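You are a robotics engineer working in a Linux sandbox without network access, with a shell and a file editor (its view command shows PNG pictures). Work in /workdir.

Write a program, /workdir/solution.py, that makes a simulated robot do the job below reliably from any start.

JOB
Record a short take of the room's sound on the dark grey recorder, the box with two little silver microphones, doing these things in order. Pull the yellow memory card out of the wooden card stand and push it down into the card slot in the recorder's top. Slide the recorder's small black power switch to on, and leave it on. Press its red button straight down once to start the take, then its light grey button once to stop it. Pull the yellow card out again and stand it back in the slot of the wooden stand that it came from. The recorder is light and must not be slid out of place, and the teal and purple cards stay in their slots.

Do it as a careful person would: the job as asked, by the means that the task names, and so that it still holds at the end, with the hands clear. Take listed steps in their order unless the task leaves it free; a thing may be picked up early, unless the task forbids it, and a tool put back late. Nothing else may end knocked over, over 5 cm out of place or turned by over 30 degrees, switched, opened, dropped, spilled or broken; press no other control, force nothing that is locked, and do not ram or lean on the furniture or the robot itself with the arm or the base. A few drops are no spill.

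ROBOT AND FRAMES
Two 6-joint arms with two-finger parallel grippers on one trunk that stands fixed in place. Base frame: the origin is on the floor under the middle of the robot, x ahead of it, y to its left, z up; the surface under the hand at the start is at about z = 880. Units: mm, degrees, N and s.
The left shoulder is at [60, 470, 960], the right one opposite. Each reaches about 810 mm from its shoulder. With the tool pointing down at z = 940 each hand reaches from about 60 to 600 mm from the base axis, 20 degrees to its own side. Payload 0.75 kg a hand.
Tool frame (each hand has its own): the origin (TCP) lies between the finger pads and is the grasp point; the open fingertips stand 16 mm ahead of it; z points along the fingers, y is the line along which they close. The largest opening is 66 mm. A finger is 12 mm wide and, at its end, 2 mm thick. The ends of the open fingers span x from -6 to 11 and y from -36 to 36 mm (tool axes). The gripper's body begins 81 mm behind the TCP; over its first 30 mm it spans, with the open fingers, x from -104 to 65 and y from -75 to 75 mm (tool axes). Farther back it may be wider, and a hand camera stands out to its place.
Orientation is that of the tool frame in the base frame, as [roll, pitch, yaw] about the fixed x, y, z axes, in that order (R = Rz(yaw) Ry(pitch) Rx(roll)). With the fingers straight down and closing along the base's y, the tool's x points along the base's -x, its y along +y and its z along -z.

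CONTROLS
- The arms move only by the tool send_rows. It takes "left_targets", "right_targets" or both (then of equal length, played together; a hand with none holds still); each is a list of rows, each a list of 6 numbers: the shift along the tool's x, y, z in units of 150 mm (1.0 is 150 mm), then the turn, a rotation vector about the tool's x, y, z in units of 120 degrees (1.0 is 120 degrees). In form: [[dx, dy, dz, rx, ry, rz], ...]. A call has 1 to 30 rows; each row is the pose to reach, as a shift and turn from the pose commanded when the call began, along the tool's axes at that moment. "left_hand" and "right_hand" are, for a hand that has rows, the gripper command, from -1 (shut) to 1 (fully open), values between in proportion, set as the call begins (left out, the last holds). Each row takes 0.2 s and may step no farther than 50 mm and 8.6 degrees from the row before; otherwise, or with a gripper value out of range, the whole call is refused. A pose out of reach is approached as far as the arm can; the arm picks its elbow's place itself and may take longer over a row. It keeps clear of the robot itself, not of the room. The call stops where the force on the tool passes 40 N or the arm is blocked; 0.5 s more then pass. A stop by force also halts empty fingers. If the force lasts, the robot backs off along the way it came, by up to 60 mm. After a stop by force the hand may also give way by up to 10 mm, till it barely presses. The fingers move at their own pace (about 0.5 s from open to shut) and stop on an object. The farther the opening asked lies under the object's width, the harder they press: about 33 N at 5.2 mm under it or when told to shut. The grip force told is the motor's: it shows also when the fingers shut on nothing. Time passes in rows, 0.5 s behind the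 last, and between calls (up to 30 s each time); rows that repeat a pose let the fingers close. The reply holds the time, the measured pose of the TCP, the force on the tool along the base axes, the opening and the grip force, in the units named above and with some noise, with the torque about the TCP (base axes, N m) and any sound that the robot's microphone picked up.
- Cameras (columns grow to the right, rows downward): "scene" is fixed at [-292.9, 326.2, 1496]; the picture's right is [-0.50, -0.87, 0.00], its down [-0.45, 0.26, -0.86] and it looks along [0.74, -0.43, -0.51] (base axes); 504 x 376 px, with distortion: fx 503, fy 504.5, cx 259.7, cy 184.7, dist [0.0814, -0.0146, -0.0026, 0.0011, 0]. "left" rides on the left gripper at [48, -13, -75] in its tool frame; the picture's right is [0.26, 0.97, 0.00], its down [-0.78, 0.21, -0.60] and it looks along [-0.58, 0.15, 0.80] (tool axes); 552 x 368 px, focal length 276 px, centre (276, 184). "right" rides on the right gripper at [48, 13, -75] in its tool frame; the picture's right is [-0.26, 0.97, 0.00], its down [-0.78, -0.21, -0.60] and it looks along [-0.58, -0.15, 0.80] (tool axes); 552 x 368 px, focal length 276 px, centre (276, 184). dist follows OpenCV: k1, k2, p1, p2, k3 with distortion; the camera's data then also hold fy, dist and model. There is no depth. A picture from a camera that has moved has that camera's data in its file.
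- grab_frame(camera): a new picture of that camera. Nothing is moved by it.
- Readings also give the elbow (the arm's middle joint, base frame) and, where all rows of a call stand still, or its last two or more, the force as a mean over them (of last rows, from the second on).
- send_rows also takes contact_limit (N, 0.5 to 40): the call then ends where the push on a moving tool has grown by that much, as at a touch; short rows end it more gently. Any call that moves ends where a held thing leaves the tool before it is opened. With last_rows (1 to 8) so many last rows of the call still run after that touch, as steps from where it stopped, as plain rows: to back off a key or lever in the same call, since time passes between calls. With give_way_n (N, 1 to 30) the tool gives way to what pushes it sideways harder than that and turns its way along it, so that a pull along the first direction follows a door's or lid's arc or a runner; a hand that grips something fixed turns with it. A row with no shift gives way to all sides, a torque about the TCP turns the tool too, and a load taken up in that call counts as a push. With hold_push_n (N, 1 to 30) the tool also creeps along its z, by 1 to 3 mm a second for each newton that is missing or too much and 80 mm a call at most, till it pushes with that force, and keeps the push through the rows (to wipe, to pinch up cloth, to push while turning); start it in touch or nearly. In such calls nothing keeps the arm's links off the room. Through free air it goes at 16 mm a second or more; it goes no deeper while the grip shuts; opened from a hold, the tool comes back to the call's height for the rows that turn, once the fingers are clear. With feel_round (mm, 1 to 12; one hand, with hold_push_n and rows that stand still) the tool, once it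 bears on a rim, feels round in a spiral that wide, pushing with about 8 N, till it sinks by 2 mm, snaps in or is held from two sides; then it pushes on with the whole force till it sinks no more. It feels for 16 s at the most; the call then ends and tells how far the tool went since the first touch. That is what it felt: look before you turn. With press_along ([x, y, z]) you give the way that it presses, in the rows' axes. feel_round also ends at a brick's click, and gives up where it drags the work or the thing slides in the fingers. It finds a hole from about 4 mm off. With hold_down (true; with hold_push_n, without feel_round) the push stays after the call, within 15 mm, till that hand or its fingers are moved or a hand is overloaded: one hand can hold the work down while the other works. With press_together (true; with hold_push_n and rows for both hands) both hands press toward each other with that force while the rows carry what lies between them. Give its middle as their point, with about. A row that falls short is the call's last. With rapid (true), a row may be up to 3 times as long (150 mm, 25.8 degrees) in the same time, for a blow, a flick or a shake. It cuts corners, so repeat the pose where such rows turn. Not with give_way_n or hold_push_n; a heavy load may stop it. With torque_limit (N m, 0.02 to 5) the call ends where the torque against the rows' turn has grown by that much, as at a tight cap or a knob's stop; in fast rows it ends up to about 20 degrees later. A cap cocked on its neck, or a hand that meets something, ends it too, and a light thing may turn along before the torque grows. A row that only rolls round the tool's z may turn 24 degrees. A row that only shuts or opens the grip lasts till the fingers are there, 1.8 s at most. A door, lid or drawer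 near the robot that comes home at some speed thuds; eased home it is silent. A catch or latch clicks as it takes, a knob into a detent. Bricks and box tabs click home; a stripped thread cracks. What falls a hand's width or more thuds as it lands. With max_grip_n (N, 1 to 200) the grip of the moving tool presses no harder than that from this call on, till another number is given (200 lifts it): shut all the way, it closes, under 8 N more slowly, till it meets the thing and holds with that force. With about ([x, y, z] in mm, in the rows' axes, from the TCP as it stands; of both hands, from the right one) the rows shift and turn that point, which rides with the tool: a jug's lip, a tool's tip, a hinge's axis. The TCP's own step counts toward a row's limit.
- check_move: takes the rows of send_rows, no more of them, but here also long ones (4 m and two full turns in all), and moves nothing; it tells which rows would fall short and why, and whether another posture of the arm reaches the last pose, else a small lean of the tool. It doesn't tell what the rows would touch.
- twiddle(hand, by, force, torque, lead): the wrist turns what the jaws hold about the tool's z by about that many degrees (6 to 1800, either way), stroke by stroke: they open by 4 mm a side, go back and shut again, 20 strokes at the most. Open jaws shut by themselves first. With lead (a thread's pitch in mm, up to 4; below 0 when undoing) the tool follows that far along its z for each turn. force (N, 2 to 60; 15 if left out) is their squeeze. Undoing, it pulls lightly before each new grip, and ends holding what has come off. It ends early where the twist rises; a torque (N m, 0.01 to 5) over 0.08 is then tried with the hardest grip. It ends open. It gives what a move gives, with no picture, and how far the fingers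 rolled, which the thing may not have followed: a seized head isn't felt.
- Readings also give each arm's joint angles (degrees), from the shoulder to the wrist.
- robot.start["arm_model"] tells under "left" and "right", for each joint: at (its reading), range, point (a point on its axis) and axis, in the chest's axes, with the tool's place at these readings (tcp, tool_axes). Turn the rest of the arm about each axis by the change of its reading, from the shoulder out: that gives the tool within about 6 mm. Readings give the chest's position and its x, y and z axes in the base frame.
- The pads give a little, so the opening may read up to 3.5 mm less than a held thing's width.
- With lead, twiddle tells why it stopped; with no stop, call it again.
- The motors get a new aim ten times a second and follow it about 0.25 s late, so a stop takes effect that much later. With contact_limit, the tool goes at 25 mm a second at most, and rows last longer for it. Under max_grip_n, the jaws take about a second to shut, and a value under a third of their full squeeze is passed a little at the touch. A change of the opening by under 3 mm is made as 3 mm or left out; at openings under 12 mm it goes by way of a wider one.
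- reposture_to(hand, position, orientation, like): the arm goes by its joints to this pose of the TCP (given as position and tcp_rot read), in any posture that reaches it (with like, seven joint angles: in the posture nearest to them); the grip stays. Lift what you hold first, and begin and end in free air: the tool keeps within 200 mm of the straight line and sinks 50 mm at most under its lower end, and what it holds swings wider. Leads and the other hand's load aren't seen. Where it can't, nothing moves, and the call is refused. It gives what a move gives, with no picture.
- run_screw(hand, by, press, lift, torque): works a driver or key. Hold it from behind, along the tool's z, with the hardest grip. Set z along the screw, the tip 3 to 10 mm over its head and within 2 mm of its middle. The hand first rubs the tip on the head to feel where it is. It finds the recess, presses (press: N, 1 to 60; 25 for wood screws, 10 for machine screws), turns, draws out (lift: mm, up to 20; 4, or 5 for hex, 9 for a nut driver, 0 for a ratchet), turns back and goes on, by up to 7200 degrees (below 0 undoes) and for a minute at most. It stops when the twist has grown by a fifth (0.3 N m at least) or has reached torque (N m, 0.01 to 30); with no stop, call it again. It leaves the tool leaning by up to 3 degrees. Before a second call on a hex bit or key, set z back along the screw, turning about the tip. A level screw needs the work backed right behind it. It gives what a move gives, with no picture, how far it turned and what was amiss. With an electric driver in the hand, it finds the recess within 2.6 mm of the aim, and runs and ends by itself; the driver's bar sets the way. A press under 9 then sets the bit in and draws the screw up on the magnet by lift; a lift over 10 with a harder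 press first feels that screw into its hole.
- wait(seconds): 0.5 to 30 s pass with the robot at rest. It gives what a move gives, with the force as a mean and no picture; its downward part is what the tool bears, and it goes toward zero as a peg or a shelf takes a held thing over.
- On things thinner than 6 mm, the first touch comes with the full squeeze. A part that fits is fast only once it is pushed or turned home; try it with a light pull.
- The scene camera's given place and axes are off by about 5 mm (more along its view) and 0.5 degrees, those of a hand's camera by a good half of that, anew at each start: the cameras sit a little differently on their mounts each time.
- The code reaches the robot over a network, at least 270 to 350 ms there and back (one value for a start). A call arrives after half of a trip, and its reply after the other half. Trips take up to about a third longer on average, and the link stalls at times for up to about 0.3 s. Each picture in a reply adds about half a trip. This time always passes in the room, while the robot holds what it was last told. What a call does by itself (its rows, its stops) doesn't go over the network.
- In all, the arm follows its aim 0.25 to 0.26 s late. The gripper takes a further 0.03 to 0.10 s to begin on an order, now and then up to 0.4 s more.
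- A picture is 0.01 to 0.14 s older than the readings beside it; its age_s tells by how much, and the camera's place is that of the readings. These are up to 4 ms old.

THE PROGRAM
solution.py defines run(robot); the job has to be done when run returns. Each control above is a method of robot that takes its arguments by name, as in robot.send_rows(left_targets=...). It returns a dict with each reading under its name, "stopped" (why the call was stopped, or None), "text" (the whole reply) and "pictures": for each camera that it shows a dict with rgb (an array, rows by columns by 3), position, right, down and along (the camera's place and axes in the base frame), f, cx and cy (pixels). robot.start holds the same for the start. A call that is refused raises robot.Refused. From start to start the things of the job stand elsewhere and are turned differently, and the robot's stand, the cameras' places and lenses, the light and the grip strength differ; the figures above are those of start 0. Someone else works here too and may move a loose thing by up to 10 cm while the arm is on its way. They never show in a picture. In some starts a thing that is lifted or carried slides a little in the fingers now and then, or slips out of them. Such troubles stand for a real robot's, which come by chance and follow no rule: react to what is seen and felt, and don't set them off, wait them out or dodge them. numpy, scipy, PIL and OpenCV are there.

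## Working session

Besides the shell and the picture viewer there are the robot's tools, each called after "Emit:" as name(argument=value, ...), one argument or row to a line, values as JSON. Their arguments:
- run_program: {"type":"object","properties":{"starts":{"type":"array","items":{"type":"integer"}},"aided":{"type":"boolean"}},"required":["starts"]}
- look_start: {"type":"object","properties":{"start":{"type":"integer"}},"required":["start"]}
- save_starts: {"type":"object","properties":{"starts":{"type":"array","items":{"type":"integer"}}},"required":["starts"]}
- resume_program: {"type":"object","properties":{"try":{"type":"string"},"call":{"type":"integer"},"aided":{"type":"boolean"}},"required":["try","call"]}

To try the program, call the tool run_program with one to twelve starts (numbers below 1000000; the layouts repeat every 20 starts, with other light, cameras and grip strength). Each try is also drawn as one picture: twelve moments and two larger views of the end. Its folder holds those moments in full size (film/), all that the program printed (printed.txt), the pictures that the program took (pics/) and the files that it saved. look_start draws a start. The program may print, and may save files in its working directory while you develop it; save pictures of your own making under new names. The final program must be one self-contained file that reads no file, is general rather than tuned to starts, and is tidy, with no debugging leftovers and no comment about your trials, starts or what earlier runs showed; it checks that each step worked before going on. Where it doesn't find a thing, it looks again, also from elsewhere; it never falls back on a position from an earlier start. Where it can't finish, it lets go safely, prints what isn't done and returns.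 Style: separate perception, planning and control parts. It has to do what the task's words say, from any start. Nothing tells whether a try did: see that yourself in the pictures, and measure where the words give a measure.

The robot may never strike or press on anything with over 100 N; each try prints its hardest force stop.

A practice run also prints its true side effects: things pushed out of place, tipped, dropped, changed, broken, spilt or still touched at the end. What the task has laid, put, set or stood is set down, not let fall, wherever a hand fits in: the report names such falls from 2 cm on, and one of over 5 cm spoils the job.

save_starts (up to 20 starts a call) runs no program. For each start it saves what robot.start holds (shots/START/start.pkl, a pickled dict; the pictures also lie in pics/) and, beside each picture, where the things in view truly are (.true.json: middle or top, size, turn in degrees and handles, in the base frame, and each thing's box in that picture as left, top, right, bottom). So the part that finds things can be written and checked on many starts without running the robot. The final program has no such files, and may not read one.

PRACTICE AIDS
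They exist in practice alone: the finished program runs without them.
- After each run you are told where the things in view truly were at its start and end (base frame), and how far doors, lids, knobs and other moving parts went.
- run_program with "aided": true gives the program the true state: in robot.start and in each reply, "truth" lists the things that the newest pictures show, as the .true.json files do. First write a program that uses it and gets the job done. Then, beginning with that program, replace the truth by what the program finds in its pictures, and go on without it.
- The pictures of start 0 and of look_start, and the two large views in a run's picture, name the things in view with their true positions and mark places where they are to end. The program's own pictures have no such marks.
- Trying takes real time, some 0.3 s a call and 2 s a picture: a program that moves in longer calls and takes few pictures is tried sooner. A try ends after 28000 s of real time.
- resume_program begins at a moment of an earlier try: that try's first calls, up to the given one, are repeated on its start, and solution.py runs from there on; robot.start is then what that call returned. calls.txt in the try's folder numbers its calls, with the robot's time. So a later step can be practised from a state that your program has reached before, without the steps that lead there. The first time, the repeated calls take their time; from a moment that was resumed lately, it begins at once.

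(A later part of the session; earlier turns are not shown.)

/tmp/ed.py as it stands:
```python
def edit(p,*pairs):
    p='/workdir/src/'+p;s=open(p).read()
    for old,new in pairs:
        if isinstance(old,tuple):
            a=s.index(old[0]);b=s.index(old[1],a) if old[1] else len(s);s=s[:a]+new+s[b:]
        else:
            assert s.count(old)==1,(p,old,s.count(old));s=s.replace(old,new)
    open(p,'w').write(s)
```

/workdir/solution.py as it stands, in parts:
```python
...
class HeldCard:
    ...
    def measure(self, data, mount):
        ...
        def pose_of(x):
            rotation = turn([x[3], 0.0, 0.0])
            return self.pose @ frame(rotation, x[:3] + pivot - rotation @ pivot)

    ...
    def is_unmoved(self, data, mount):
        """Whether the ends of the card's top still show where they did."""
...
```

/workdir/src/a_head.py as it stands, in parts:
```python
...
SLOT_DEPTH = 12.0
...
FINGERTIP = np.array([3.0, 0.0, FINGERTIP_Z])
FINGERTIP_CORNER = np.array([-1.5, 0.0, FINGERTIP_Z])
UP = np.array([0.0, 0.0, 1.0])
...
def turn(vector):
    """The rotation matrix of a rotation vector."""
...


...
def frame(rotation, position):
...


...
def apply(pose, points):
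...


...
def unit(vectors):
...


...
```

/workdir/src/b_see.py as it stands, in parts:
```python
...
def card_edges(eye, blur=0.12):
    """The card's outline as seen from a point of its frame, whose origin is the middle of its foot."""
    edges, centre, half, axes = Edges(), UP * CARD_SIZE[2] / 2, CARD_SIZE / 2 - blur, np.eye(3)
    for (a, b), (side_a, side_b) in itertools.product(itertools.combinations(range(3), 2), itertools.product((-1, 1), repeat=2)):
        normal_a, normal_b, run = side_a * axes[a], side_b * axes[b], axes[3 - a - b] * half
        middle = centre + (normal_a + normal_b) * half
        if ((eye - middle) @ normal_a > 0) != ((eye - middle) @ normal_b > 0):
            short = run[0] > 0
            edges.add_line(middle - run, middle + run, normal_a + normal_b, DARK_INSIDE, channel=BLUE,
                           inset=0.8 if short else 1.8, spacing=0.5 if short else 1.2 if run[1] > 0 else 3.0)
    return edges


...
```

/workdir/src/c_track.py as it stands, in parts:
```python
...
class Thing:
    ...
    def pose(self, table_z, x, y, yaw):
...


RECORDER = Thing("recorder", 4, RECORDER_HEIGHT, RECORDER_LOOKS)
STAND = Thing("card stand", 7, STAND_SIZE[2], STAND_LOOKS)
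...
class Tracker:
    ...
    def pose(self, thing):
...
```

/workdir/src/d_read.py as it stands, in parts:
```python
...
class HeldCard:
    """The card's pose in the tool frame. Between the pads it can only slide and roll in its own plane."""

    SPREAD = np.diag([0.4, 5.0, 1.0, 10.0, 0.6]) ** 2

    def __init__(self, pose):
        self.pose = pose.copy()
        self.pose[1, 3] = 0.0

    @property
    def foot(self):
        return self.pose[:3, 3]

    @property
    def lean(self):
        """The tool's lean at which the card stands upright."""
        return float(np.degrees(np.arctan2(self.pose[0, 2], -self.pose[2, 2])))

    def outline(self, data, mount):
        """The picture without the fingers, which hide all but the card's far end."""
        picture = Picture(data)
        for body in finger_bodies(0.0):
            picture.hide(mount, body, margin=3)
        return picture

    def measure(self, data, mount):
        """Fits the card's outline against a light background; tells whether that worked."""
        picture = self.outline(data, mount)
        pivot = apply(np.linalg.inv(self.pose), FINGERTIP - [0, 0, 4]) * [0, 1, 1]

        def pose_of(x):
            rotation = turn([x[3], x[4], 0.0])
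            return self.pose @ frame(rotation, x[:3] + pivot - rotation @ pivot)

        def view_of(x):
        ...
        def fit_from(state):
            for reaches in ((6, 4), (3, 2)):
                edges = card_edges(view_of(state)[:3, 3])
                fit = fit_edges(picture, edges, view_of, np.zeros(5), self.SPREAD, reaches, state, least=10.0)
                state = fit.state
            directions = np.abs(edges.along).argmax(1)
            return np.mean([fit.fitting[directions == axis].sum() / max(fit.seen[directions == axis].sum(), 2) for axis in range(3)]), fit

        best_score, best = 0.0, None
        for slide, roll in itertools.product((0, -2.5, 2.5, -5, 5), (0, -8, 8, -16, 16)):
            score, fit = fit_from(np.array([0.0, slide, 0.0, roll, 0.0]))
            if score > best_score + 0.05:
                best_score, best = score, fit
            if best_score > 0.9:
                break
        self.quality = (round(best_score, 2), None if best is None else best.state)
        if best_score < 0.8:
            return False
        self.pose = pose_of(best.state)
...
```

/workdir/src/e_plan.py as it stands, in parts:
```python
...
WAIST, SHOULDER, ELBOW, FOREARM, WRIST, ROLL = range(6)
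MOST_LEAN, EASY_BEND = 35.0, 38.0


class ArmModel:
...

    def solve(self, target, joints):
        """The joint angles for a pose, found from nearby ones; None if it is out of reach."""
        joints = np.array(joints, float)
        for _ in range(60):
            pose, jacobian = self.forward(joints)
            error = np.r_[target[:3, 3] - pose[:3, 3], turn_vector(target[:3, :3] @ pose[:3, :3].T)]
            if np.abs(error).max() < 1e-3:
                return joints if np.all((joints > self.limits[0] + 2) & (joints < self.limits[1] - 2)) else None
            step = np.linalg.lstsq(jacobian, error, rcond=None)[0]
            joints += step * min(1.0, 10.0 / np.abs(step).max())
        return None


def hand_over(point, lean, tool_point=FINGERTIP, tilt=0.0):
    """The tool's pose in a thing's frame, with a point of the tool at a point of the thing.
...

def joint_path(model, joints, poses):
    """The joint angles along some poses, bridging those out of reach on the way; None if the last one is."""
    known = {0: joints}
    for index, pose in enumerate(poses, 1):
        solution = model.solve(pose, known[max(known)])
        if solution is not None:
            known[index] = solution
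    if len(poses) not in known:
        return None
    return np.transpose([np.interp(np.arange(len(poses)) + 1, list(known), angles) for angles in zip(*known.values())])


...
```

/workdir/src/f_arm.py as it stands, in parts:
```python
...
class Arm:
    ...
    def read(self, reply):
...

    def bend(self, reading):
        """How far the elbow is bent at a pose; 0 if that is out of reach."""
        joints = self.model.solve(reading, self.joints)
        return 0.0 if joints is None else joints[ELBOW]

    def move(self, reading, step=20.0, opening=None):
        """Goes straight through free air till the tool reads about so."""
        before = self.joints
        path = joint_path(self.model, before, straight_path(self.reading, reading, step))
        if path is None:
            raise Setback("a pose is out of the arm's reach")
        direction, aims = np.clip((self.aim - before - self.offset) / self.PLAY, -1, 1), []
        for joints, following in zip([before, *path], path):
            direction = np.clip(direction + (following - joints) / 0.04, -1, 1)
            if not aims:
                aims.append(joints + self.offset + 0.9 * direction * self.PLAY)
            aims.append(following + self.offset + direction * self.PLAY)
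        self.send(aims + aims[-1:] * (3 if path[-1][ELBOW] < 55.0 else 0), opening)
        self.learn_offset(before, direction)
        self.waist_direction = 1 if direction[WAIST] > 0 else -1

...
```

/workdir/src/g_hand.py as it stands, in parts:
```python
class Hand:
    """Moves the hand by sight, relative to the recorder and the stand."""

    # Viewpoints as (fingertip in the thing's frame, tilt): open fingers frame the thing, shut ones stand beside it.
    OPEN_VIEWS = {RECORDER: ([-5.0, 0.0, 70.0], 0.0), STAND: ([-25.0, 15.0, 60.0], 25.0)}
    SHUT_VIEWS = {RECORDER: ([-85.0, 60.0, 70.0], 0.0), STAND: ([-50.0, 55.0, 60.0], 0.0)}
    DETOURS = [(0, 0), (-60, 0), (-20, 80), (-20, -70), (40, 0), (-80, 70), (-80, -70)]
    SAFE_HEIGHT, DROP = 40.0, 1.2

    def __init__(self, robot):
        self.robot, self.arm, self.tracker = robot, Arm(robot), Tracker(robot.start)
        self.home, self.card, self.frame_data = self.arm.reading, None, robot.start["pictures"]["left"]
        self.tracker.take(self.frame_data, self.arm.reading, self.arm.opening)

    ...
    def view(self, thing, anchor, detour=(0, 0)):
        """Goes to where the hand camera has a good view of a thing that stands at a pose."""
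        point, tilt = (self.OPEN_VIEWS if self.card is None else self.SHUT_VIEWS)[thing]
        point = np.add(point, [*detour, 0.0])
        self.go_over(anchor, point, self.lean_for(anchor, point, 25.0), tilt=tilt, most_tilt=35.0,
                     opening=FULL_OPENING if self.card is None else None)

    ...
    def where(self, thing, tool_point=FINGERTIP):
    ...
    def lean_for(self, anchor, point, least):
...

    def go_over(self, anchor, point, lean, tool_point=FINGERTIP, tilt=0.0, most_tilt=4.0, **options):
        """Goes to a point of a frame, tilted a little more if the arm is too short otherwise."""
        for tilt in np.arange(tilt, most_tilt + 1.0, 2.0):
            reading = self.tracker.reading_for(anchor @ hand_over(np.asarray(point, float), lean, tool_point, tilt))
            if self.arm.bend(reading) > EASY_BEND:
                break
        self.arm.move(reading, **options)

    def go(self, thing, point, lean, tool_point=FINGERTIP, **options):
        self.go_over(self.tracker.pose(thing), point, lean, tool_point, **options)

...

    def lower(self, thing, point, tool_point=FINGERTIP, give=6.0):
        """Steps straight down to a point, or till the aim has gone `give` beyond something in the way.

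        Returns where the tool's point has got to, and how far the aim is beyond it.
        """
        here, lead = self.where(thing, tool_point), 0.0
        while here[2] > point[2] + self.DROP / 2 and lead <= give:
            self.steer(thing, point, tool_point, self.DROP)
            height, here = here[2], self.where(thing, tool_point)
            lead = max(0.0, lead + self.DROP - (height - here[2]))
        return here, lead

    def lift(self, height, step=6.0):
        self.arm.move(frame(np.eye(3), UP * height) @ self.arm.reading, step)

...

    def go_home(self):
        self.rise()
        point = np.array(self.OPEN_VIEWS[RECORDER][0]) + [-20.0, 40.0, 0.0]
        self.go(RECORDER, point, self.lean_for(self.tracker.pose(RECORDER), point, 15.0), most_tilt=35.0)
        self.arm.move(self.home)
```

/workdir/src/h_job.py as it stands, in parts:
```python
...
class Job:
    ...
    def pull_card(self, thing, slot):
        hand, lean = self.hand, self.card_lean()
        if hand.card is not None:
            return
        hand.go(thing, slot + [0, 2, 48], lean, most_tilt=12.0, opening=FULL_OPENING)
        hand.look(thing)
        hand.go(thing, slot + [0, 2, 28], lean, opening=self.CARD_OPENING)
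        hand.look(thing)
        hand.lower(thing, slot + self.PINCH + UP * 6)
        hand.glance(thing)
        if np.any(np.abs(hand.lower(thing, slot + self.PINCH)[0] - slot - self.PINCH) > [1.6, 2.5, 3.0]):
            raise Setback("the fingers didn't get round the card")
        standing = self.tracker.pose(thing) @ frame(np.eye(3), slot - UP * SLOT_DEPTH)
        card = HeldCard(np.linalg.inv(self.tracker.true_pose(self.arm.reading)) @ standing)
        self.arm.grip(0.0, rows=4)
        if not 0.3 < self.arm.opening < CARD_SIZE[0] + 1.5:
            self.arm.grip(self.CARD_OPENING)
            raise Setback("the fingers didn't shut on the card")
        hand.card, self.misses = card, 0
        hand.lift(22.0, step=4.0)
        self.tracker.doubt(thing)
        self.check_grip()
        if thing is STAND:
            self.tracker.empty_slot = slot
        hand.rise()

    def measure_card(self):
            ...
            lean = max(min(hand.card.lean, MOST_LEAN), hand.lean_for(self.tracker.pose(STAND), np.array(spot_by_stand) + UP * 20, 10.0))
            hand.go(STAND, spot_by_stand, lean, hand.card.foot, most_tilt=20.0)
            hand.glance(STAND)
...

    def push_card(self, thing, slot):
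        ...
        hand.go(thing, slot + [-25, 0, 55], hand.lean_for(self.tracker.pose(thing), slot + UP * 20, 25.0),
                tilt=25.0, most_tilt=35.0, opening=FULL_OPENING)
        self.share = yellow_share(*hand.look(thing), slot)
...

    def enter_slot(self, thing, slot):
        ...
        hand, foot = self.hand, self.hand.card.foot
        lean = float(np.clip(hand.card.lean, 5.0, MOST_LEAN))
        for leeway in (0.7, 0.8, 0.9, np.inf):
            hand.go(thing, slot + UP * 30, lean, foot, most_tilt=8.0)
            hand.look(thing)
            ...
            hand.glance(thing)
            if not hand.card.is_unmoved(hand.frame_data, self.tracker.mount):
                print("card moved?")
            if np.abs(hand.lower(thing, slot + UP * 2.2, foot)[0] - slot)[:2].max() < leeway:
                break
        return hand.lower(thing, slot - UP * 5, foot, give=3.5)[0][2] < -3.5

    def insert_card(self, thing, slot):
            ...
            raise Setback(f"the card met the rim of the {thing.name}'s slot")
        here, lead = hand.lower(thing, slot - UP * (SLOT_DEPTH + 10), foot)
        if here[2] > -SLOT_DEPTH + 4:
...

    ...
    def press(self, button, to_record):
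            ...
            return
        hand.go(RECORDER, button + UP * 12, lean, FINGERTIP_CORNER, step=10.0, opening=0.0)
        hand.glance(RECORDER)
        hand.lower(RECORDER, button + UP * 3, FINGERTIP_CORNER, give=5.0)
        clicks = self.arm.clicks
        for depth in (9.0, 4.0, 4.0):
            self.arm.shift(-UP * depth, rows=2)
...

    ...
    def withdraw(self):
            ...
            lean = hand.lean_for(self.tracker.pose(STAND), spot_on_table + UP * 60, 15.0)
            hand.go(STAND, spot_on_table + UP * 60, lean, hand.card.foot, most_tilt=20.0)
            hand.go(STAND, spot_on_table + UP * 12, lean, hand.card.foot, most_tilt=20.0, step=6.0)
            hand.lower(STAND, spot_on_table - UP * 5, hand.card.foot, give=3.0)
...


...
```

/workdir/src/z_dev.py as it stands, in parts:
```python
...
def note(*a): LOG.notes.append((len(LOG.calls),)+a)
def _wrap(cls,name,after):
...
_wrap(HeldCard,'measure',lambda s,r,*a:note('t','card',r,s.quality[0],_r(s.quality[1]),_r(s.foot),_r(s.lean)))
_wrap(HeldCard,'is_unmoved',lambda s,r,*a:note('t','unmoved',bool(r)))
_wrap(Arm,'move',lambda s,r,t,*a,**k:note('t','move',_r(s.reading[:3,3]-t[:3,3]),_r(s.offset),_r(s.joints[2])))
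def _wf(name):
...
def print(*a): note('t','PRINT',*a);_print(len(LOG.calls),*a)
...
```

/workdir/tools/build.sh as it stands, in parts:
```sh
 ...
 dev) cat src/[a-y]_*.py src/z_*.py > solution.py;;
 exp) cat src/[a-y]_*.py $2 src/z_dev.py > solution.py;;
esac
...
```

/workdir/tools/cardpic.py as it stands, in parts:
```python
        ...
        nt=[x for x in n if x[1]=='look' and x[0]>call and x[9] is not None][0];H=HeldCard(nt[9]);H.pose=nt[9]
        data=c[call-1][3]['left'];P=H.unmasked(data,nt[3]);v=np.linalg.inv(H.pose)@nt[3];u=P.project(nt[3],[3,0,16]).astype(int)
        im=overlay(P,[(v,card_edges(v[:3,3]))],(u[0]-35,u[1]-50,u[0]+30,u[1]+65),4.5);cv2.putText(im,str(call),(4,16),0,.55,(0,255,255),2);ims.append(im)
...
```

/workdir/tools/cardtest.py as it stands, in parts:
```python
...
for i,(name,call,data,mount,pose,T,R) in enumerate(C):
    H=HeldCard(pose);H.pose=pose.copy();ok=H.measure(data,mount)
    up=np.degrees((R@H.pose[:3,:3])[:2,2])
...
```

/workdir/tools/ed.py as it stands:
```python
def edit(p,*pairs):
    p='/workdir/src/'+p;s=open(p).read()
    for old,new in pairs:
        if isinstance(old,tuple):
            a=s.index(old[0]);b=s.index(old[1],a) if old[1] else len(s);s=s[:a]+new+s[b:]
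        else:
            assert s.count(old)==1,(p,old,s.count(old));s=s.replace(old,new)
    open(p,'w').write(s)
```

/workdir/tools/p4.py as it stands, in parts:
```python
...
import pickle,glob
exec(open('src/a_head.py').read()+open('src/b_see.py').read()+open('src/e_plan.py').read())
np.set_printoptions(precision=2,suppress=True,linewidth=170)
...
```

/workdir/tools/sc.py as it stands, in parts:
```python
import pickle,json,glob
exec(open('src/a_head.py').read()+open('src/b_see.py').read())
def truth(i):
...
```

```bash
cd /workdir; python - <<'E'
exec(open('tools/ed.py').read())
edit('d_read.py',('''        self.pose = pose.copy()
        self.pose[1, 3] = 0.0
''','''        across, up = np.array([0.0, -1.0, 0.0]), unit(pose[:3, 2] * [1, 0, 1])
        self.pose = frame(np.transpose([across, np.cross(up, across), up]), pose[:3, 3] * [1, 0, 1])
'''),('10.0, 0.6]','10.0, 0.4]'))
E
sed -i 's/H=HeldCard(pose);H.pose=pose.copy();/H=HeldCard(pose);pose=H.pose.copy();/' tools/cardtest.py; python tools/cardtest.py 12 16 28 29 30 32 | cut -c1-130
```

```text
0 014_start0 41 True 1.0 [ 0.05 -0.01  0.03  0.29 -0.09] dfoot [0.08 0.09 0.01] up [-0.43  0.14] [0]
1 014_start0 70 True 1.0 [ 0.31  0.3  -0.27  2.23  0.03] dfoot [ 0.3   1.05 -0.41] up [ 0.06 -2.54] [2]
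2 014_start0 198 True 0.97 [ 0.13  0.09 -0.07 -0.37 -0.06] dfoot [ 0.15 -0.05 -0.04] up [-0.45  0.61] [1]
3 015_start1 38 True 0.82 [ 0.31 -0.31 -0.2  -1.16 -0.06] dfoot [ 0.34 -0.78 -0.11] up [-0.7   1.26] [2]
4 015_start1 45 True 0.82 [ 0.31 -0.26 -0.2  -1.09 -0.06] dfoot [ 0.34 -0.71 -0.12] up [ 0.69 -0.55] [2]
5 015_start1 52 True 0.82 [ 0.32 -0.2  -0.2  -1.04 -0.06] dfoot [ 0.35 -0.62 -0.12] up [0.89 0.03] [2]
6 015_start1 59 True 0.82 [ 0.32 -0.13 -0.2  -1.02 -0.07] dfoot [ 0.34 -0.54 -0.12] up [ 0.74 -0.36] [2]
7 015_start1 66 True 0.83 [ 0.17 -0.   -0.06 -0.81 -0.12] dfoot [ 0.22 -0.33  0.  ] up [ 0.66 -0.09] [2]
8 015_start1 73 True 0.83 [ 0.15  0.07 -0.02 -0.65 -0.15] dfoot [ 0.21 -0.2   0.03] up [ 0.48 -0.21] [2]
9 015_start1 201 True 0.89 [ 0.19 -1.37  0.03  0.17 -0.31] dfoot [ 0.32 -1.3   0.02] up [-0.46 -0.22] [1]
10 015_start3 36 True 0.85 [ 0.15  0.18 -0.05 -0.82 -0.11] dfoot [ 0.2  -0.16 -0.  ] up [-0.88  0.91] [1]
11 015_start3 159 True 0.85 [ 0.14 -0.18 -0.02 -0.26 -0.12] dfoot [ 0.18 -0.29 -0.01] up [-0.7   0.29] [1]
12 015_start7 43 True 1.0 [ 0.1   0.05 -0.12 -0.31  0.05] dfoot [ 0.08 -0.07 -0.09] up [ 1.71 -0.76] [2]
13 015_start7 51 True 1.0 [ 0.1   0.06 -0.12 -0.4   0.06] dfoot [ 0.08 -0.1  -0.09] up [0.04 0.05] [1]
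14 015_start7 78 True 0.97 [ 0.12  0.25 -0.13 -0.23  0.04] dfoot [ 0.11  0.16 -0.11] up [0.33 0.1 ] [2]
15 015_start7 85 True 0.96 [ 0.2   0.56 -0.19  1.97  0.02] dfoot [ 0.19  1.35 -0.34] up [-0.41 -1.64] [1]
16 015_start7 93 True 1.0 [ 0.51  0.67 -0.43 -1.8  -0.05] dfoot [ 0.53 -0.05 -0.27] up [-0.25  1.88] [0]
17 015_start7 99 True 1.0 [ 0.55  0.6  -0.47 -2.28 -0.04] dfoot [ 0.57 -0.31 -0.27] up [-0.69  2.4 ] [0]
18 016_start4 35 True 0.98 [ 0.06 -0.2  -0.11  0.92  0.12] dfoot [ 0.01  0.19 -0.21] up [-0.29 -1.01] [1]
19 016_start4 102 True 0.94 [ 0.47  0.79 -0.31 -0.28 -0.21] dfoot [ 0.56  0.67 -0.28] up [0.06 0.87] [1]
20 016_start4 133 True 0.85 [ 0.51  0.82 -0.38 -0.43 -0.15] dfoot [ 0.57  0.64 -0.33] up [-0.2   0.41] [1]
21 016_start4 170 True 0.82 [ 0.49  0.86 -0.39 -0.42 -0.1 ] dfoot [ 0.53  0.69 -0.34] up [0.03 1.08] [1]
22 016_start5 49 False 0.0 None dfoot [0. 0. 0.] up [-0.08  0.12] [1]
23 016_start5 51 True 1.0 [ 0.19  0.21  0.01 -0.7  -0.23] dfoot [ 0.28 -0.08  0.05] up [-0.58  0.82] [1]
24 016_start5 174 False 0.22 [ 0.45 -3.77 -0.22  0.22 -0.18] dfoot [0. 0. 0.] up [-0.46  0.21] [2]
25 016_start5 176 True 0.86 [ 0.17 -0.7  -0.01 -0.41 -0.16] dfoot [ 0.24 -0.87  0.01] up [-0.    0.12] [1]
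26 016_start5 208 False 0.0 None dfoot [0. 0. 0.] up [-0.11 -0.8 ] [1]
27 016_start5 210 True 0.92 [ 0.17 -0.69 -0.   -0.46 -0.18] dfoot [ 0.24 -0.88  0.02] up [-0.2  -1.05] [2]
28 016_start7 35 True 1.0 [ 0.06 -0.09 -0.06 -0.34  0.02] dfoot [ 0.05 -0.23 -0.04] up [-0.33  0.16] [0]
29 016_start7 261 True 1.0 [ 0.13 -0.68 -0.14  1.57  0.06] dfoot [ 0.11 -0.04 -0.24] up [ 0.27 -1.82] [2]
30 016_start7 356 True 1.0 [ 0.31 -0.32 -0.37 -3.97  0.15] dfoot [ 0.25 -1.94 -0.02] up [ 0.29 -2.76] [3]
31 016_start7 393 True 1.0 [ 0.6  -0.66 -0.44 -5.75 -0.12] dfoot [ 0.65 -2.99  0.11] up [ 0.83 -5.4 ] [6]
32 016_start7 491 True 1.0 [ 0.61 -0.82 -0.44 -7.   -0.14] dfoot [ 0.67 -3.66  0.25] up [ 0.67 -5.48] [6]
33 016_start7 526 True 0.97 [ 0.36 -0.66 -0.41 -5.25  0.16] dfoot [ 0.29 -2.8   0.08] up [ 1.15 -7.57] [7]
34 016_start7 630 True 1.0 [ 0.49 -0.92 -0.47 -7.77  0.07] dfoot [ 0.46 -4.05  0.32] up [ 0.58 -3.34] [3]
```

```bash
cd /workdir; python - <<'E'
exec(open('tools/ed.py').read())
edit('b_see.py',('''        if ((eye - middle) @ normal_a > 0) != ((eye - middle) @ normal_b > 0):
''','''        if ((eye - middle) @ normal_a > 0) != ((eye - middle) @ normal_b > 0) and normal_b[2] >= 0:
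'''),('''    """The card's outline as seen from a point of its frame, whose origin is the middle of its foot."""''',
'''    """The card's outline as seen from a point of its frame, whose origin is the middle of its foot.

    The foot itself is left out, as its bright contacts blur it.
    """'''))
edit('d_read.py',('turn([x[3], x[4], 0.0])','turn([x[3], 0.0, 0.0])'),('np.zeros(5), self.SPREAD','np.zeros(4), self.SPREAD'),('roll, 0.0]))','roll]))'),('1.0, 10.0, 0.4]','1.0, 10.0]'))
E
python tools/cardtest.py | cut -c1-130
```

```text
0 014_start0 41 True 1.0 [ 0.01 -0.04 -0.01  0.17] dfoot [ 0.01  0.02 -0.02] up [-0.34  0.26] [0]
1 014_start0 70 True 1.0 [ 0.31  0.3  -0.28  2.26] dfoot [ 0.31  1.06 -0.43] up [ 0.03 -2.56] [2]
2 014_start0 198 True 1.0 [ 0.11  0.08 -0.09 -0.45] dfoot [ 0.11 -0.1  -0.06] up [-0.39  0.69] [1]
3 015_start1 38 True 1.0 [ 0.26 -0.34 -0.21 -1.3 ] dfoot [ 0.26 -0.87 -0.12] up [-0.64  1.4 ] [2]
4 015_start1 45 True 1.0 [ 0.27 -0.29 -0.22 -1.21] dfoot [ 0.27 -0.78 -0.13] up [ 0.74 -0.43] [2]
5 015_start1 52 True 1.0 [ 0.27 -0.22 -0.22 -1.19] dfoot [ 0.27 -0.71 -0.14] up [0.94 0.18] [2]
6 015_start1 59 True 1.0 [ 0.27 -0.15 -0.22 -1.15] dfoot [ 0.27 -0.62 -0.14] up [ 0.79 -0.22] [2]
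7 015_start1 66 True 1.0 [ 0.12 -0.03 -0.1  -0.96] dfoot [ 0.12 -0.42 -0.03] up [0.77 0.06] [2]
8 015_start1 73 True 1.0 [ 0.09  0.04 -0.07 -0.85] dfoot [ 0.09 -0.31 -0.01] up [ 0.61 -0.  ] [2]
9 015_start1 201 True 1.0 [ 0.09 -0.19 -0.07 -0.99] dfoot [ 0.09 -0.59  0.  ] up [-0.19  0.95] [1]
10 015_start3 36 True 1.0 [ 0.11  0.15 -0.1  -1.  ] dfoot [ 0.11 -0.27 -0.04] up [-0.77  1.09] [1]
11 015_start3 159 True 1.0 [ 0.09 -0.22 -0.07 -0.46] dfoot [ 0.09 -0.41 -0.05] up [-0.58  0.49] [1]
12 015_start7 43 True 1.0 [ 0.11  0.07 -0.1  -0.12] dfoot [ 0.11  0.02 -0.09] up [ 1.66 -0.95] [2]
13 015_start7 51 True 1.0 [ 0.11  0.08 -0.1  -0.18] dfoot [ 0.11  0.01 -0.09] up [-0.01 -0.17] [1]
14 015_start7 78 True 1.0 [ 0.13  0.27 -0.12 -0.08] dfoot [ 0.13  0.23 -0.11] up [ 0.29 -0.05] [2]
15 015_start7 85 True 1.0 [ 0.2   0.56 -0.19  2.03] dfoot [ 0.2   1.38 -0.34] up [-0.43 -1.7 ] [1]
16 015_start7 93 True 1.0 [ 0.48  0.64 -0.44 -2.09] dfoot [ 0.48 -0.19 -0.26] up [-0.21  2.17] [0]
17 015_start7 99 True 1.0 [ 0.53  0.57 -0.48 -2.56] dfoot [ 0.53 -0.45 -0.25] up [-0.65  2.68] [0]
18 016_start4 35 True 1.0 [ 0.09 -0.17 -0.07  1.11] dfoot [ 0.09  0.3  -0.19] up [-0.41 -1.19] [1]
19 016_start4 102 True 1.0 [ 0.35  0.73 -0.35 -0.67] dfoot [ 0.35  0.45 -0.28] up [0.27 1.26] [1]
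20 016_start4 133 True 0.96 [ 0.41  0.77 -0.41 -0.75] dfoot [ 0.41  0.45 -0.33] up [-0.05  0.73] [1]
21 016_start4 170 True 0.96 [ 0.41  0.82 -0.41 -0.65] dfoot [ 0.41  0.54 -0.34] up [0.13 1.31] [1]
22 016_start5 49 False 0.0 None dfoot [0. 0. 0.] up [-0.08  0.12] [1]
23 016_start5 51 True 1.0 [ 0.09  0.17 -0.06 -0.88] dfoot [ 0.09 -0.2  -0.  ] up [-0.35  1.  ] [1]
24 016_start5 174 False 0.0 None dfoot [0. 0. 0.] up [-0.46  0.21] [2]
25 016_start5 176 True 1.0 [ 0.11 -0.74 -0.07 -0.7 ] dfoot [ 0.11 -1.04 -0.03] up [0.16 0.42] [1]
26 016_start5 208 False 0.0 None dfoot [0. 0. 0.] up [-0.11 -0.8 ] [1]
27 016_start5 210 True 1.0 [ 0.11 -0.74 -0.07 -0.77] dfoot [ 0.11 -1.06 -0.02] up [-0.02 -0.75] [2]
28 016_start7 35 True 1.0 [ 0.07 -0.08 -0.05 -0.26] dfoot [ 0.07 -0.18 -0.03] up [-0.35  0.08] [0]
29 016_start7 261 True 1.0 [ 0.14 -0.66 -0.11  1.85] dfoot [ 0.14  0.1  -0.24] up [ 0.21 -2.1 ] [2]
30 016_start7 356 True 1.0 [ 0.35 -0.27 -0.32 -3.5 ] dfoot [ 0.35 -1.69 -0.02] up [ 0.15 -3.23] [3]
31 016_start7 393 True 1.0 [ 0.53 -0.72 -0.47 -6.19] dfoot [ 0.53 -3.23  0.12] up [ 0.89 -4.95] [6]
32 016_start7 491 True 1.0 [ 0.54 -0.89 -0.49 -7.45] dfoot [ 0.54 -3.91  0.26] up [ 0.73 -5.02] [6]
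33 016_start7 526 True 1.0 [ 0.4  -0.6  -0.36 -4.76] dfoot [ 0.4  -2.53  0.07] up [ 1.08 -8.08] [7]
34 016_start7 630 True 1.0 [ 0.5  -0.9  -0.46 -7.62] dfoot [ 0.5  -3.98  0.31] up [ 0.53 -3.49] [3]
```

```bash
cd /workdir; python - <<'E'
exec(open('tools/ed.py').read())
edit('e_plan.py',('MOST_LEAN, EASY_BEND = 35.0, 38.0\n','''MOST_LEAN, EASY_BEND = 35.0, 38.0
SLIGHT_TILTS, ANY_TILT, SLANTING_TILTS = (0, 2, 4), range(0, 37, 3), (25, 30, 35, 20, 15, 10, 5, 0)
'''),
('def solve(self, target, joints):','def solve(self, target, joints, margin=1.0):'),
('self.limits[0] + 2) & (joints < self.limits[1] - 2)','self.limits[0] + margin) & (joints < self.limits[1] - margin)'),
('''def joint_path(model''','''def easiest(model, joints, readings, bend=EASY_BEND):
    """The first of some poses that bends the elbow so far and is clear of the joints' limits, else the best."""
    def ease(reading):
        solution = model.solve(reading, joints, margin=6.0)
        return 0.0 if solution is None else min(solution[ELBOW], bend)

    return max(readings, key=ease)


def joint_path(model'''))
edit('f_arm.py',(('    def bend(self','    def move(self'),''))
edit('g_hand.py',
('''    # Viewpoints as (fingertip in the thing's frame, tilt): open''','''    # Viewpoints as (fingertip in the thing's frame, tilts): open'''),
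('''{RECORDER: ([-5.0, 0.0, 70.0], 0.0), STAND: ([-25.0, 15.0, 60.0], 25.0)}''','''{RECORDER: ([-5.0, 0.0, 70.0], ANY_TILT), STAND: ([-25.0, 15.0, 60.0], SLANTING_TILTS)}'''),
('''{RECORDER: ([-85.0, 60.0, 70.0], 0.0), STAND: ([-50.0, 55.0, 60.0], 0.0)}''','''{RECORDER: ([-85.0, 60.0, 70.0], ANY_TILT), STAND: ([-50.0, 55.0, 60.0], ANY_TILT)}'''),
('point, tilt = (self.OPEN','point, tilts = (self.OPEN'),
('''tilt=tilt, most_tilt=35.0,
''','''tilts=tilts,
'''),
(('    def go_over(self','    def go(self'),'''    def go_over(self, anchor, point, lean, tool_point=FINGERTIP, tilts=SLIGHT_TILTS, **options):
        """Goes to a point of a frame, with the first tilt that suits the arm."""
        poses = [anchor @ hand_over(np.asarray(point, float), lean, tool_point, tilt) for tilt in tilts]
        self.arm.move(easiest(self.arm.model, self.arm.joints, map(self.tracker.reading_for, poses)), **options)

'''),
('tool_point=FINGERTIP, give=6.0):','tool_point=FINGERTIP, give=14.0):'),
(('    def lift(self','    def go_home'),'''    @property
    def tip(self):
        return FINGERTIP if self.card is None else self.card.foot

    def lift(self, height, step=6.0):
        """Moves the tip straight up, tilting the hand about it only if the arm is too short otherwise."""
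        tip, rotation = apply(self.arm.reading, self.tip) + UP * height, self.arm.reading[:3, :3]
        rotations = [turn([0, -tilt, 0]) @ rotation for tilt in ANY_TILT]
        self.arm.move(easiest(self.arm.model, self.arm.joints, [frame(r, tip - r @ self.tip) for r in rotations], 30.0), step)

    def rise(self):
        """Goes straight up till the fingers and the card are above everything on the table."""
        for height in (self.SAFE_HEIGHT / 3, self.SAFE_HEIGHT):
            missing = height - self.where(RECORDER, self.tip)[2]
            if missing > 6.0:
                self.lift(missing)

'''),
('15.0), most_tilt=35.0)','15.0), tilts=ANY_TILT)'))
edit('h_job.py',
('lean, most_tilt=12.0, opening','lean, tilts=ANY_TILT, opening'),
('hand.go(STAND, spot_by_stand, lean, hand.card.foot, most_tilt=20.0)','hand.go(STAND, spot_by_stand, lean, hand.card.foot, tilts=ANY_TILT)'),
('tilt=25.0, most_tilt=35.0, opening','tilts=SLANTING_TILTS, opening'),
('lean = float(np.clip(hand.card.lean, 5.0, MOST_LEAN))','lean = np.clip(hand.card.lean, hand.lean_for(self.tracker.pose(thing), slot + UP * 25, 5.0), MOST_LEAN)'),
('lean, foot, most_tilt=8.0)','lean, foot, tilts=ANY_TILT)'),
('''            if not hand.card.is_unmoved(hand.frame_data, self.tracker.mount):
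                print("card moved?")
''',''),
('slot + UP * 2.2, foot)[0]','slot + UP * 2.2, foot, give=6.0)[0]'),
('foot, give=3.5)[0][2] < -3.5','foot, give=4.5)[0][2] < -3.5'),
('slot - UP * (SLOT_DEPTH + 10), foot)','slot - UP * (SLOT_DEPTH + 10), foot, give=6.0)'),
('''        hand.go(RECORDER, button + UP * 12, lean, FINGERTIP_CORNER, step=10.0, opening=0.0)
''','''        hand.go(RECORDER, button + UP * 28, lean, FINGERTIP_CORNER, opening=0.0)
        hand.go(RECORDER, button + UP * 13, lean, FINGERTIP_CORNER, step=6.0)
'''),
('FINGERTIP_CORNER, give=5.0)','FINGERTIP_CORNER)'),
('for depth in (9.0, 4.0, 4.0):','for depth in (9.0, 4.0, 4.0, 4.0):'),
('''UP * 60, lean, hand.card.foot, most_tilt=20.0)''','''UP * 60, lean, hand.card.foot, tilts=ANY_TILT)'''),
('''UP * 12, lean, hand.card.foot, most_tilt=20.0, step''','''UP * 12, lean, hand.card.foot, tilts=ANY_TILT, step'''))
edit('z_dev.py',("_wrap(HeldCard,'is_unmoved',lambda s,r,*a:note('t','unmoved',bool(r)))\n",''))
E
grep -n "most_tilt\|\.bend(" src/*.py; sed -i 's/H.unmasked/H.outline/' tools/cardpic.py; tools/build.sh dev; python -c "import solution"
```

```text
1226 solution.py
```

Emit:
run_program(
  starts=[2,4,7,17],
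  aided=true,
)

```text
start 2: the program ran to its end; ended at 334 s after 271 calls; force stops 0; side effects: none; picture: runs/017_start2/film.png
truly, at the start (base frame, mm): memory card middle [276.0, 45.0, 902.0], turned -90.0 degrees; recorder's card slot top [321.0, 125.0, 906.0], turned -90.0 degrees; recorder power switch middle [262.0, 120.0, 923.0], slid to 0.0 (shut 0.0, open 12.0); recorder's red button middle [268.0, 235.0, 920.0], slid to -0.0 (shut 0.0, open 2.0); recorder's grey button middle [268.0, 190.0, 920.0], slid to -0.0 (shut 0.0, open 2.0); card stand's left slot top [276.0, 45.0, 886.0], turned -90.0 degrees; lid middle [380.0, -744.0, 1058.0], turned -68.0 degrees; guitar lead middle [520.0, -459.0, 1152.0]; phones knob middle [416.0, -596.0, 960.0], turned to 60.0 degrees (shut 0.0, open 270.0); effects send knob middle [390.0, -534.0, 957.0], turned to 135.0 degrees (shut 0.0, open 270.0); effects bass knob middle [421.0, -532.0, 961.0], turned to 135.0 degrees (shut 0.0, open 270.0); phantom power switch middle [454.0, -566.0, 964.0], slid to -0.0 (shut 0.0, open 12.0); mixer power switch middle [456.0, -598.0, 964.0], slid to -0.0 (shut 0.0, open 12.0); effects treble knob middle [452.0, -531.0, 966.0], turned to 135.0 degrees (shut 0.0, open 270.0); effects pan knob middle [360.0, -535.0, 951.0], turned to 135.0 degrees (shut 0.0, open 270.0); aux send knob middle [389.0, -503.0, 957.0], turned to 135.0 degrees (shut 0.0, open 270.0)
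truly, at the end (base frame, mm): memory card middle [276.0, 44.0, 902.0], turned -90.0 degrees; recorder's card slot top [324.0, 121.0, 906.0], turned -90.0 degrees; recorder power switch middle [277.0, 116.0, 923.0], slid to 12.0 (shut 0.0, open 12.0); recorder's red button middle [270.0, 231.0, 920.0], slid to -0.0 (shut 0.0, open 2.0); recorder's grey button middle [270.0, 186.0, 920.0], slid to -0.0 (shut 0.0, open 2.0); card stand's left slot top [276.0, 44.0, 886.0], turned -90.0 degrees; lid middle [380.0, -744.0, 1058.0], turned -68.0 degrees; guitar lead middle [520.0, -459.0, 1152.0]; phones knob middle [416.0, -596.0, 960.0], turned to 60.0 degrees (shut 0.0, open 270.0); effects send knob middle [390.0, -534.0, 957.0], turned to 135.0 degrees (shut 0.0, open 270.0); effects bass knob middle [421.0, -532.0, 961.0], turned to 135.0 degrees (shut 0.0, open 270.0); phantom power switch middle [454.0, -566.0, 964.0], slid to -0.0 (shut 0.0, open 12.0); mixer power switch middle [456.0, -598.0, 964.0], slid to -0.0 (shut 0.0, open 12.0); effects treble knob middle [452.0, -531.0, 966.0], turned to 135.0 degrees (shut 0.0, open 270.0); effects pan knob middle [360.0, -535.0, 951.0], turned to 135.0 degrees (shut 0.0, open 270.0); aux send knob middle [389.0, -503.0, 957.0], turned to 135.0 degrees (shut 0.0, open 270.0)
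truly, parts that move: recorder power switch slides from 0 (shut) to 12 (open) mm: 0 at the start, 0 to 12 on the way, 12 at the end; recorder's red button slides from 0 (shut) to 2 (open) mm: -0 at the start, -0 to 2 on the way, -0 at the end; recorder's grey button slides from 0 (shut) to 2 (open) mm: -0 at the start, -0 to 2 on the way, -0 at the end; phones knob turns from 0 (shut) to 270 (open) degrees: 60 at the start, 60 to 60 on the way, 60 at the end; effects send knob turns from 0 (shut) to 270 (open) degrees: 135 at the start, 135 to 135 on the way, 135 at the end; effects bass knob turns from 0 (shut) to 270 (open) degrees: 135 at the start, 135 to 135 on the way, 135 at the end; phantom power switch slides from 0 (shut) to 12 (open) mm: -0 at the start, -0 to -0 on the way, -0 at the end; mixer power switch slides from 0 (shut) to 12 (open) mm: -0 at the start, -0 to -0 on the way, -0 at the end
223 Trying again: the card met the rim of the card stand's slot.
269 The take is recorded and the yellow card is back in the stand.

start 4: the program ran to its end; ended at 490 s after 375 calls; force stops 0; side effects: none; picture: runs/017_start4/film.png
truly, at the start (base frame, mm): memory card middle [476.0, 45.0, 902.0], turned -90.0 degrees; recorder's card slot top [521.0, 125.0, 906.0], turned -90.0 degrees; recorder power switch middle [462.0, 120.0, 923.0], slid to 0.0 (shut 0.0, open 12.0); recorder's red button middle [468.0, 235.0, 920.0], slid to -0.0 (shut 0.0, open 2.0); recorder's grey button middle [468.0, 190.0, 920.0], slid to -0.0 (shut 0.0, open 2.0); card stand's left slot top [476.0, 45.0, 886.0], turned -90.0 degrees; effects channel fader middle [367.0, -539.0, 939.0], slid to -0.0 (shut 0.0, open 56.0); aux channel fader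 middle [365.0, -508.0, 939.0], slid to -0.0 (shut 0.0, open 56.0); main fader middle [369.0, -600.0, 939.0], slid to -0.0 (shut 0.0, open 56.0); computer channel fader middle [364.0, -477.0, 939.0], slid to -0.0 (shut 0.0, open 56.0); keys channel fader middle [363.0, -446.0, 939.0], slid to -0.0 (shut 0.0, open 56.0); guitar channel fader middle [361.0, -415.0, 939.0], slid to -0.0 (shut 0.0, open 56.0); effects pan knob middle [460.0, -535.0, 951.0], turned to 135.0 degrees (shut 0.0, open 270.0); aux pan knob middle [458.0, -504.0, 951.0], turned to 135.0 degrees (shut 0.0, open 270.0); computer pan knob middle [457.0, -473.0, 951.0], turned to 135.0 degrees (shut 0.0, open 270.0); microphone channel fader middle [360.0, -384.0, 939.0], slid to -0.0 (shut 0.0, open 56.0)
truly, at the end (base frame, mm): memory card middle [475.0, 45.0, 902.0], turned -89.0 degrees; recorder's card slot top [521.0, 124.0, 906.0], turned -90.0 degrees; recorder power switch middle [474.0, 120.0, 923.0], slid to 11.9 (shut 0.0, open 12.0); recorder's red button middle [468.0, 235.0, 920.0], slid to -0.0 (shut 0.0, open 2.0); recorder's grey button middle [468.0, 190.0, 920.0], slid to -0.0 (shut 0.0, open 2.0); card stand's left slot top [475.0, 45.0, 886.0], turned -89.0 degrees; effects channel fader middle [367.0, -539.0, 939.0], slid to -0.0 (shut 0.0, open 56.0); aux channel fader middle [365.0, -508.0, 939.0], slid to -0.0 (shut 0.0, open 56.0); main fader middle [369.0, -600.0, 939.0], slid to -0.0 (shut 0.0, open 56.0); computer channel fader middle [364.0, -477.0, 939.0], slid to -0.0 (shut 0.0, open 56.0); keys channel fader middle [363.0, -446.0, 939.0], slid to -0.0 (shut 0.0, open 56.0); guitar channel fader middle [361.0, -415.0, 939.0], slid to -0.0 (shut 0.0, open 56.0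); effects pan knob middle [460.0, -535.0, 951.0], turned to 135.0 degrees (shut 0.0, open 270.0); aux pan knob middle [458.0, -504.0, 951.0], turned to 135.0 degrees (shut 0.0, open 270.0); computer pan knob middle [457.0, -473.0, 951.0], turned to 135.0 degrees (shut 0.0, open 270.0); microphone channel fader middle [360.0, -384.0, 939.0], slid to -0.0 (shut 0.0, open 56.0)
truly, parts that move: recorder power switch slides from 0 (shut) to 12 (open) mm: 0 at the start, 0 to 11.9 on the way, 11.9 at the end; recorder's red button slides from 0 (shut) to 2 (open) mm: -0 at the start, -0 to 2 on the way, -0 at the end; recorder's grey button slides from 0 (shut) to 2 (open) mm: -0 at the start, -0 to 2 on the way, -0 at the end; effects channel fader slides from 0 (shut) to 56 (open) mm: -0 at the start, -0 to -0 on the way, -0 at the end; aux channel fader slides from 0 (shut) to 56 (open) mm: -0 at the start, -0 to -0 on the way, -0 at the end; main fader slides from 0 (shut) to 56 (open) mm: -0 at the start, -0 to -0 on the way, -0 at the end; computer channel fader slides from 0 (shut) to 56 (open) mm: -0 at the start, -0 to -0 on the way, -0 at the end; keys channel fader slides from 0 (shut) to 56 (open) mm: -0 at the start, -0 to -0 on the way, -0 at the end
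54 Trying again: the recorder isn't where it was.
252 Trying again: the card met the rim of the card stand's slot.
288 Trying again: the card met the rim of the card stand's slot.
328 Trying again: the card met the rim of the card stand's slot.
373 The take is recorded and the yellow card is back in the stand.

start 7: the program ran to its end; ended at 387 s after 309 calls; force stops 0; side effects: none; picture: runs/017_start7/film.png
truly, at the start (base frame, mm): memory card middle [543.0, 45.0, 902.0], turned -90.0 degrees; recorder's card slot top [588.0, 125.0, 906.0], turned -90.0 degrees; recorder power switch middle [529.0, 120.0, 923.0], slid to 0.0 (shut 0.0, open 12.0); recorder's red button middle [535.0, 235.0, 920.0], slid to -0.0 (shut 0.0, open 2.0); recorder's grey button middle [535.0, 190.0, 920.0], slid to -0.0 (shut 0.0, open 2.0); card stand's left slot top [543.0, 45.0, 886.0], turned -90.0 degrees; effects channel fader middle [367.0, -539.0, 939.0], slid to -0.0 (shut 0.0, open 56.0); aux channel fader middle [365.0, -508.0, 939.0], slid to -0.0 (shut 0.0, open 56.0); main fader middle [369.0, -600.0, 939.0], slid to -0.0 (shut 0.0, open 56.0); computer channel fader middle [364.0, -477.0, 939.0], slid to -0.0 (shut 0.0, open 56.0); keys channel fader middle [363.0, -446.0, 939.0], slid to -0.0 (shut 0.0, open 56.0); headphones middle [490.0, 520.0, 917.0], turned -70.0 degrees; guitar channel fader middle [361.0, -415.0, 939.0], slid to -0.0 (shut 0.0, open 56.0); effects pan knob middle [460.0, -535.0, 951.0], turned to 135.0 degrees (shut 0.0, open 270.0); aux pan knob middle [458.0, -504.0, 951.0], turned to 135.0 degrees (shut 0.0, open 270.0); computer pan knob middle [457.0, -473.0, 951.0], turned to 135.0 degrees (shut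 0.0, open 270.0)
truly, at the end (base frame, mm): memory card middle [542.0, 47.0, 902.0], turned -90.0 degrees; recorder's card slot top [595.0, 125.0, 906.0], turned -88.0 degrees; recorder power switch middle [548.0, 118.0, 923.0], slid to 12.0 (shut 0.0, open 12.0); recorder's red button middle [538.0, 233.0, 920.0], slid to -0.0 (shut 0.0, open 2.0); recorder's grey button middle [540.0, 188.0, 920.0], slid to -0.0 (shut 0.0, open 2.0); card stand's left slot top [542.0, 45.0, 886.0], turned -90.0 degrees; effects channel fader middle [367.0, -539.0, 939.0], slid to -0.0 (shut 0.0, open 56.0); aux channel fader middle [365.0, -508.0, 939.0], slid to -0.0 (shut 0.0, open 56.0); main fader middle [369.0, -600.0, 939.0], slid to -0.0 (shut 0.0, open 56.0); computer channel fader middle [364.0, -477.0, 939.0], slid to -0.0 (shut 0.0, open 56.0); keys channel fader middle [363.0, -446.0, 939.0], slid to -0.0 (shut 0.0, open 56.0); headphones middle [490.0, 520.0, 917.0], turned -70.0 degrees; guitar channel fader middle [361.0, -415.0, 939.0], slid to -0.0 (shut 0.0, open 56.0); effects pan knob middle [460.0, -535.0, 951.0], turned to 135.0 degrees (shut 0.0, open 270.0); aux pan knob middle [458.0, -504.0, 951.0], turned to 135.0 degrees (shut 0.0, open 270.0); computer pan knob middle [457.0, -473.0, 951.0], turned to 135.0 degrees (shut 0.0, open 270.0)
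truly, parts that move: recorder power switch slides from 0 (shut) to 12 (open) mm: 0 at the start, 0 to 12 on the way, 12 at the end; recorder's red button slides from 0 (shut) to 2 (open) mm: -0 at the start, -0 to 1.9 on the way, -0 at the end; recorder's grey button slides from 0 (shut) to 2 (open) mm: -0 at the start, -0 to 2 on the way, -0 at the end; effects channel fader slides from 0 (shut) to 56 (open) mm: -0 at the start, -0 to -0 on the way, -0 at the end; aux channel fader slides from 0 (shut) to 56 (open) mm: -0 at the start, -0 to -0 on the way, -0 at the end; main fader slides from 0 (shut) to 56 (open) mm: -0 at the start, -0 to -0 on the way, -0 at the end; computer channel fader slides from 0 (shut) to 56 (open) mm: -0 at the start, -0 to -0 on the way, -0 at the end; keys channel fader slides from 0 (shut) to 56 (open) mm: -0 at the start, -0 to -0 on the way, -0 at the end
60 Trying again: the card met the rim of the recorder's slot.
233 Trying again: the card met the rim of the card stand's slot.
307 The take is recorded and the yellow card is back in the stand.

start 17: the program ran to its end; ended at 435 s after 354 calls; force stops 0; side effects: none; picture: runs/017_start17/film.png
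truly, at the start (base frame, mm): memory card middle [526.0, 45.0, 902.0], turned -90.0 degrees; recorder's card slot top [571.0, 125.0, 906.0], turned -90.0 degrees; recorder power switch middle [512.0, 120.0, 923.0], slid to 0.0 (shut 0.0, open 12.0); recorder's red button middle [518.0, 235.0, 920.0], slid to -0.0 (shut 0.0, open 2.0); recorder's grey button middle [518.0, 190.0, 920.0], slid to -0.0 (shut 0.0, open 2.0); card stand's left slot top [526.0, 45.0, 886.0], turned -90.0 degrees; lid middle [430.0, -744.0, 1058.0], turned -68.0 degrees; effects pan knob middle [410.0, -535.0, 951.0], turned to 135.0 degrees (shut 0.0, open 270.0); phones knob middle [466.0, -596.0, 960.0], turned to 60.0 degrees (shut 0.0, open 270.0); effects send knob middle [440.0, -534.0, 957.0], turned to 135.0 degrees (shut 0.0, open 270.0); effects bass knob middle [471.0, -532.0, 961.0], turned to 135.0 degrees (shut 0.0, open 270.0); aux pan knob middle [408.0, -504.0, 951.0], turned to 135.0 degrees (shut 0.0, open 270.0); aux send knob middle [439.0, -503.0, 957.0], turned to 135.0 degrees (shut 0.0, open 270.0); guitar lead middle [570.0, -459.0, 1152.0]; phantom power switch middle [504.0, -566.0, 964.0], slid to -0.0 (shut 0.0, open 12.0); mixer power switch middle [506.0, -598.0, 964.0], slid to -0.0 (shut 0.0, open 12.0)
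truly, at the end (base frame, mm): memory card middle [525.0, 44.0, 902.0], turned -89.0 degrees; recorder's card slot top [573.0, 125.0, 906.0], turned -90.0 degrees; recorder power switch middle [526.0, 119.0, 923.0], slid to 12.0 (shut 0.0, open 12.0); recorder's red button middle [519.0, 234.0, 920.0], slid to -0.0 (shut 0.0, open 2.0); recorder's grey button middle [519.0, 189.0, 920.0], slid to -0.0 (shut 0.0, open 2.0); card stand's left slot top [525.0, 44.0, 886.0], turned -90.0 degrees; lid middle [430.0, -744.0, 1058.0], turned -68.0 degrees; effects pan knob middle [410.0, -535.0, 951.0], turned to 135.0 degrees (shut 0.0, open 270.0); phones knob middle [466.0, -596.0, 960.0], turned to 60.0 degrees (shut 0.0, open 270.0); effects send knob middle [440.0, -534.0, 957.0], turned to 135.0 degrees (shut 0.0, open 270.0); effects bass knob middle [471.0, -532.0, 961.0], turned to 135.0 degrees (shut 0.0, open 270.0); aux pan knob middle [408.0, -504.0, 951.0], turned to 135.0 degrees (shut 0.0, open 270.0); aux send knob middle [439.0, -503.0, 957.0], turned to 135.0 degrees (shut 0.0, open 270.0); phantom power switch middle [504.0, -566.0, 964.0], slid to -0.0 (shut 0.0, open 12.0); guitar lead middle [570.0, -459.0, 1152.0]; mixer power switch middle [506.0, -598.0, 964.0], slid to -0.0 (shut 0.0, open 12.0)
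truly, parts that move: recorder power switch slides from 0 (shut) to 12 (open) mm: 0 at the start, 0 to 12 on the way, 12 at the end; recorder's red button slides from 0 (shut) to 2 (open) mm: -0 at the start, -0 to 2 on the way, -0 at the end; recorder's grey button slides from 0 (shut) to 2 (open) mm: -0 at the start, -0 to 2 on the way, -0 at the end; effects pan knob turns from 0 (shut) to 270 (open) degrees: 135 at the start, 135 to 135 on the way, 135 at the end; phones knob turns from 0 (shut) to 270 (open) degrees: 60 at the start, 60 to 60 on the way, 60 at the end; effects send knob turns from 0 (shut) to 270 (open) degrees: 135 at the start, 135 to 135 on the way, 135 at the end; effects bass knob turns from 0 (shut) to 270 (open) degrees: 135 at the start, 135 to 135 on the way, 135 at the end; aux pan knob turns from 0 (shut) to 270 (open) degrees: 135 at the start, 135 to 135 on the way, 135 at the end
46 Trying again: the recorder isn't where it was.
77 Trying again: the card met the rim of the recorder's slot.
309 Trying again: the card met the rim of the card stand's slot.
352 The take is recorded and the yellow card is back in the stand.
```

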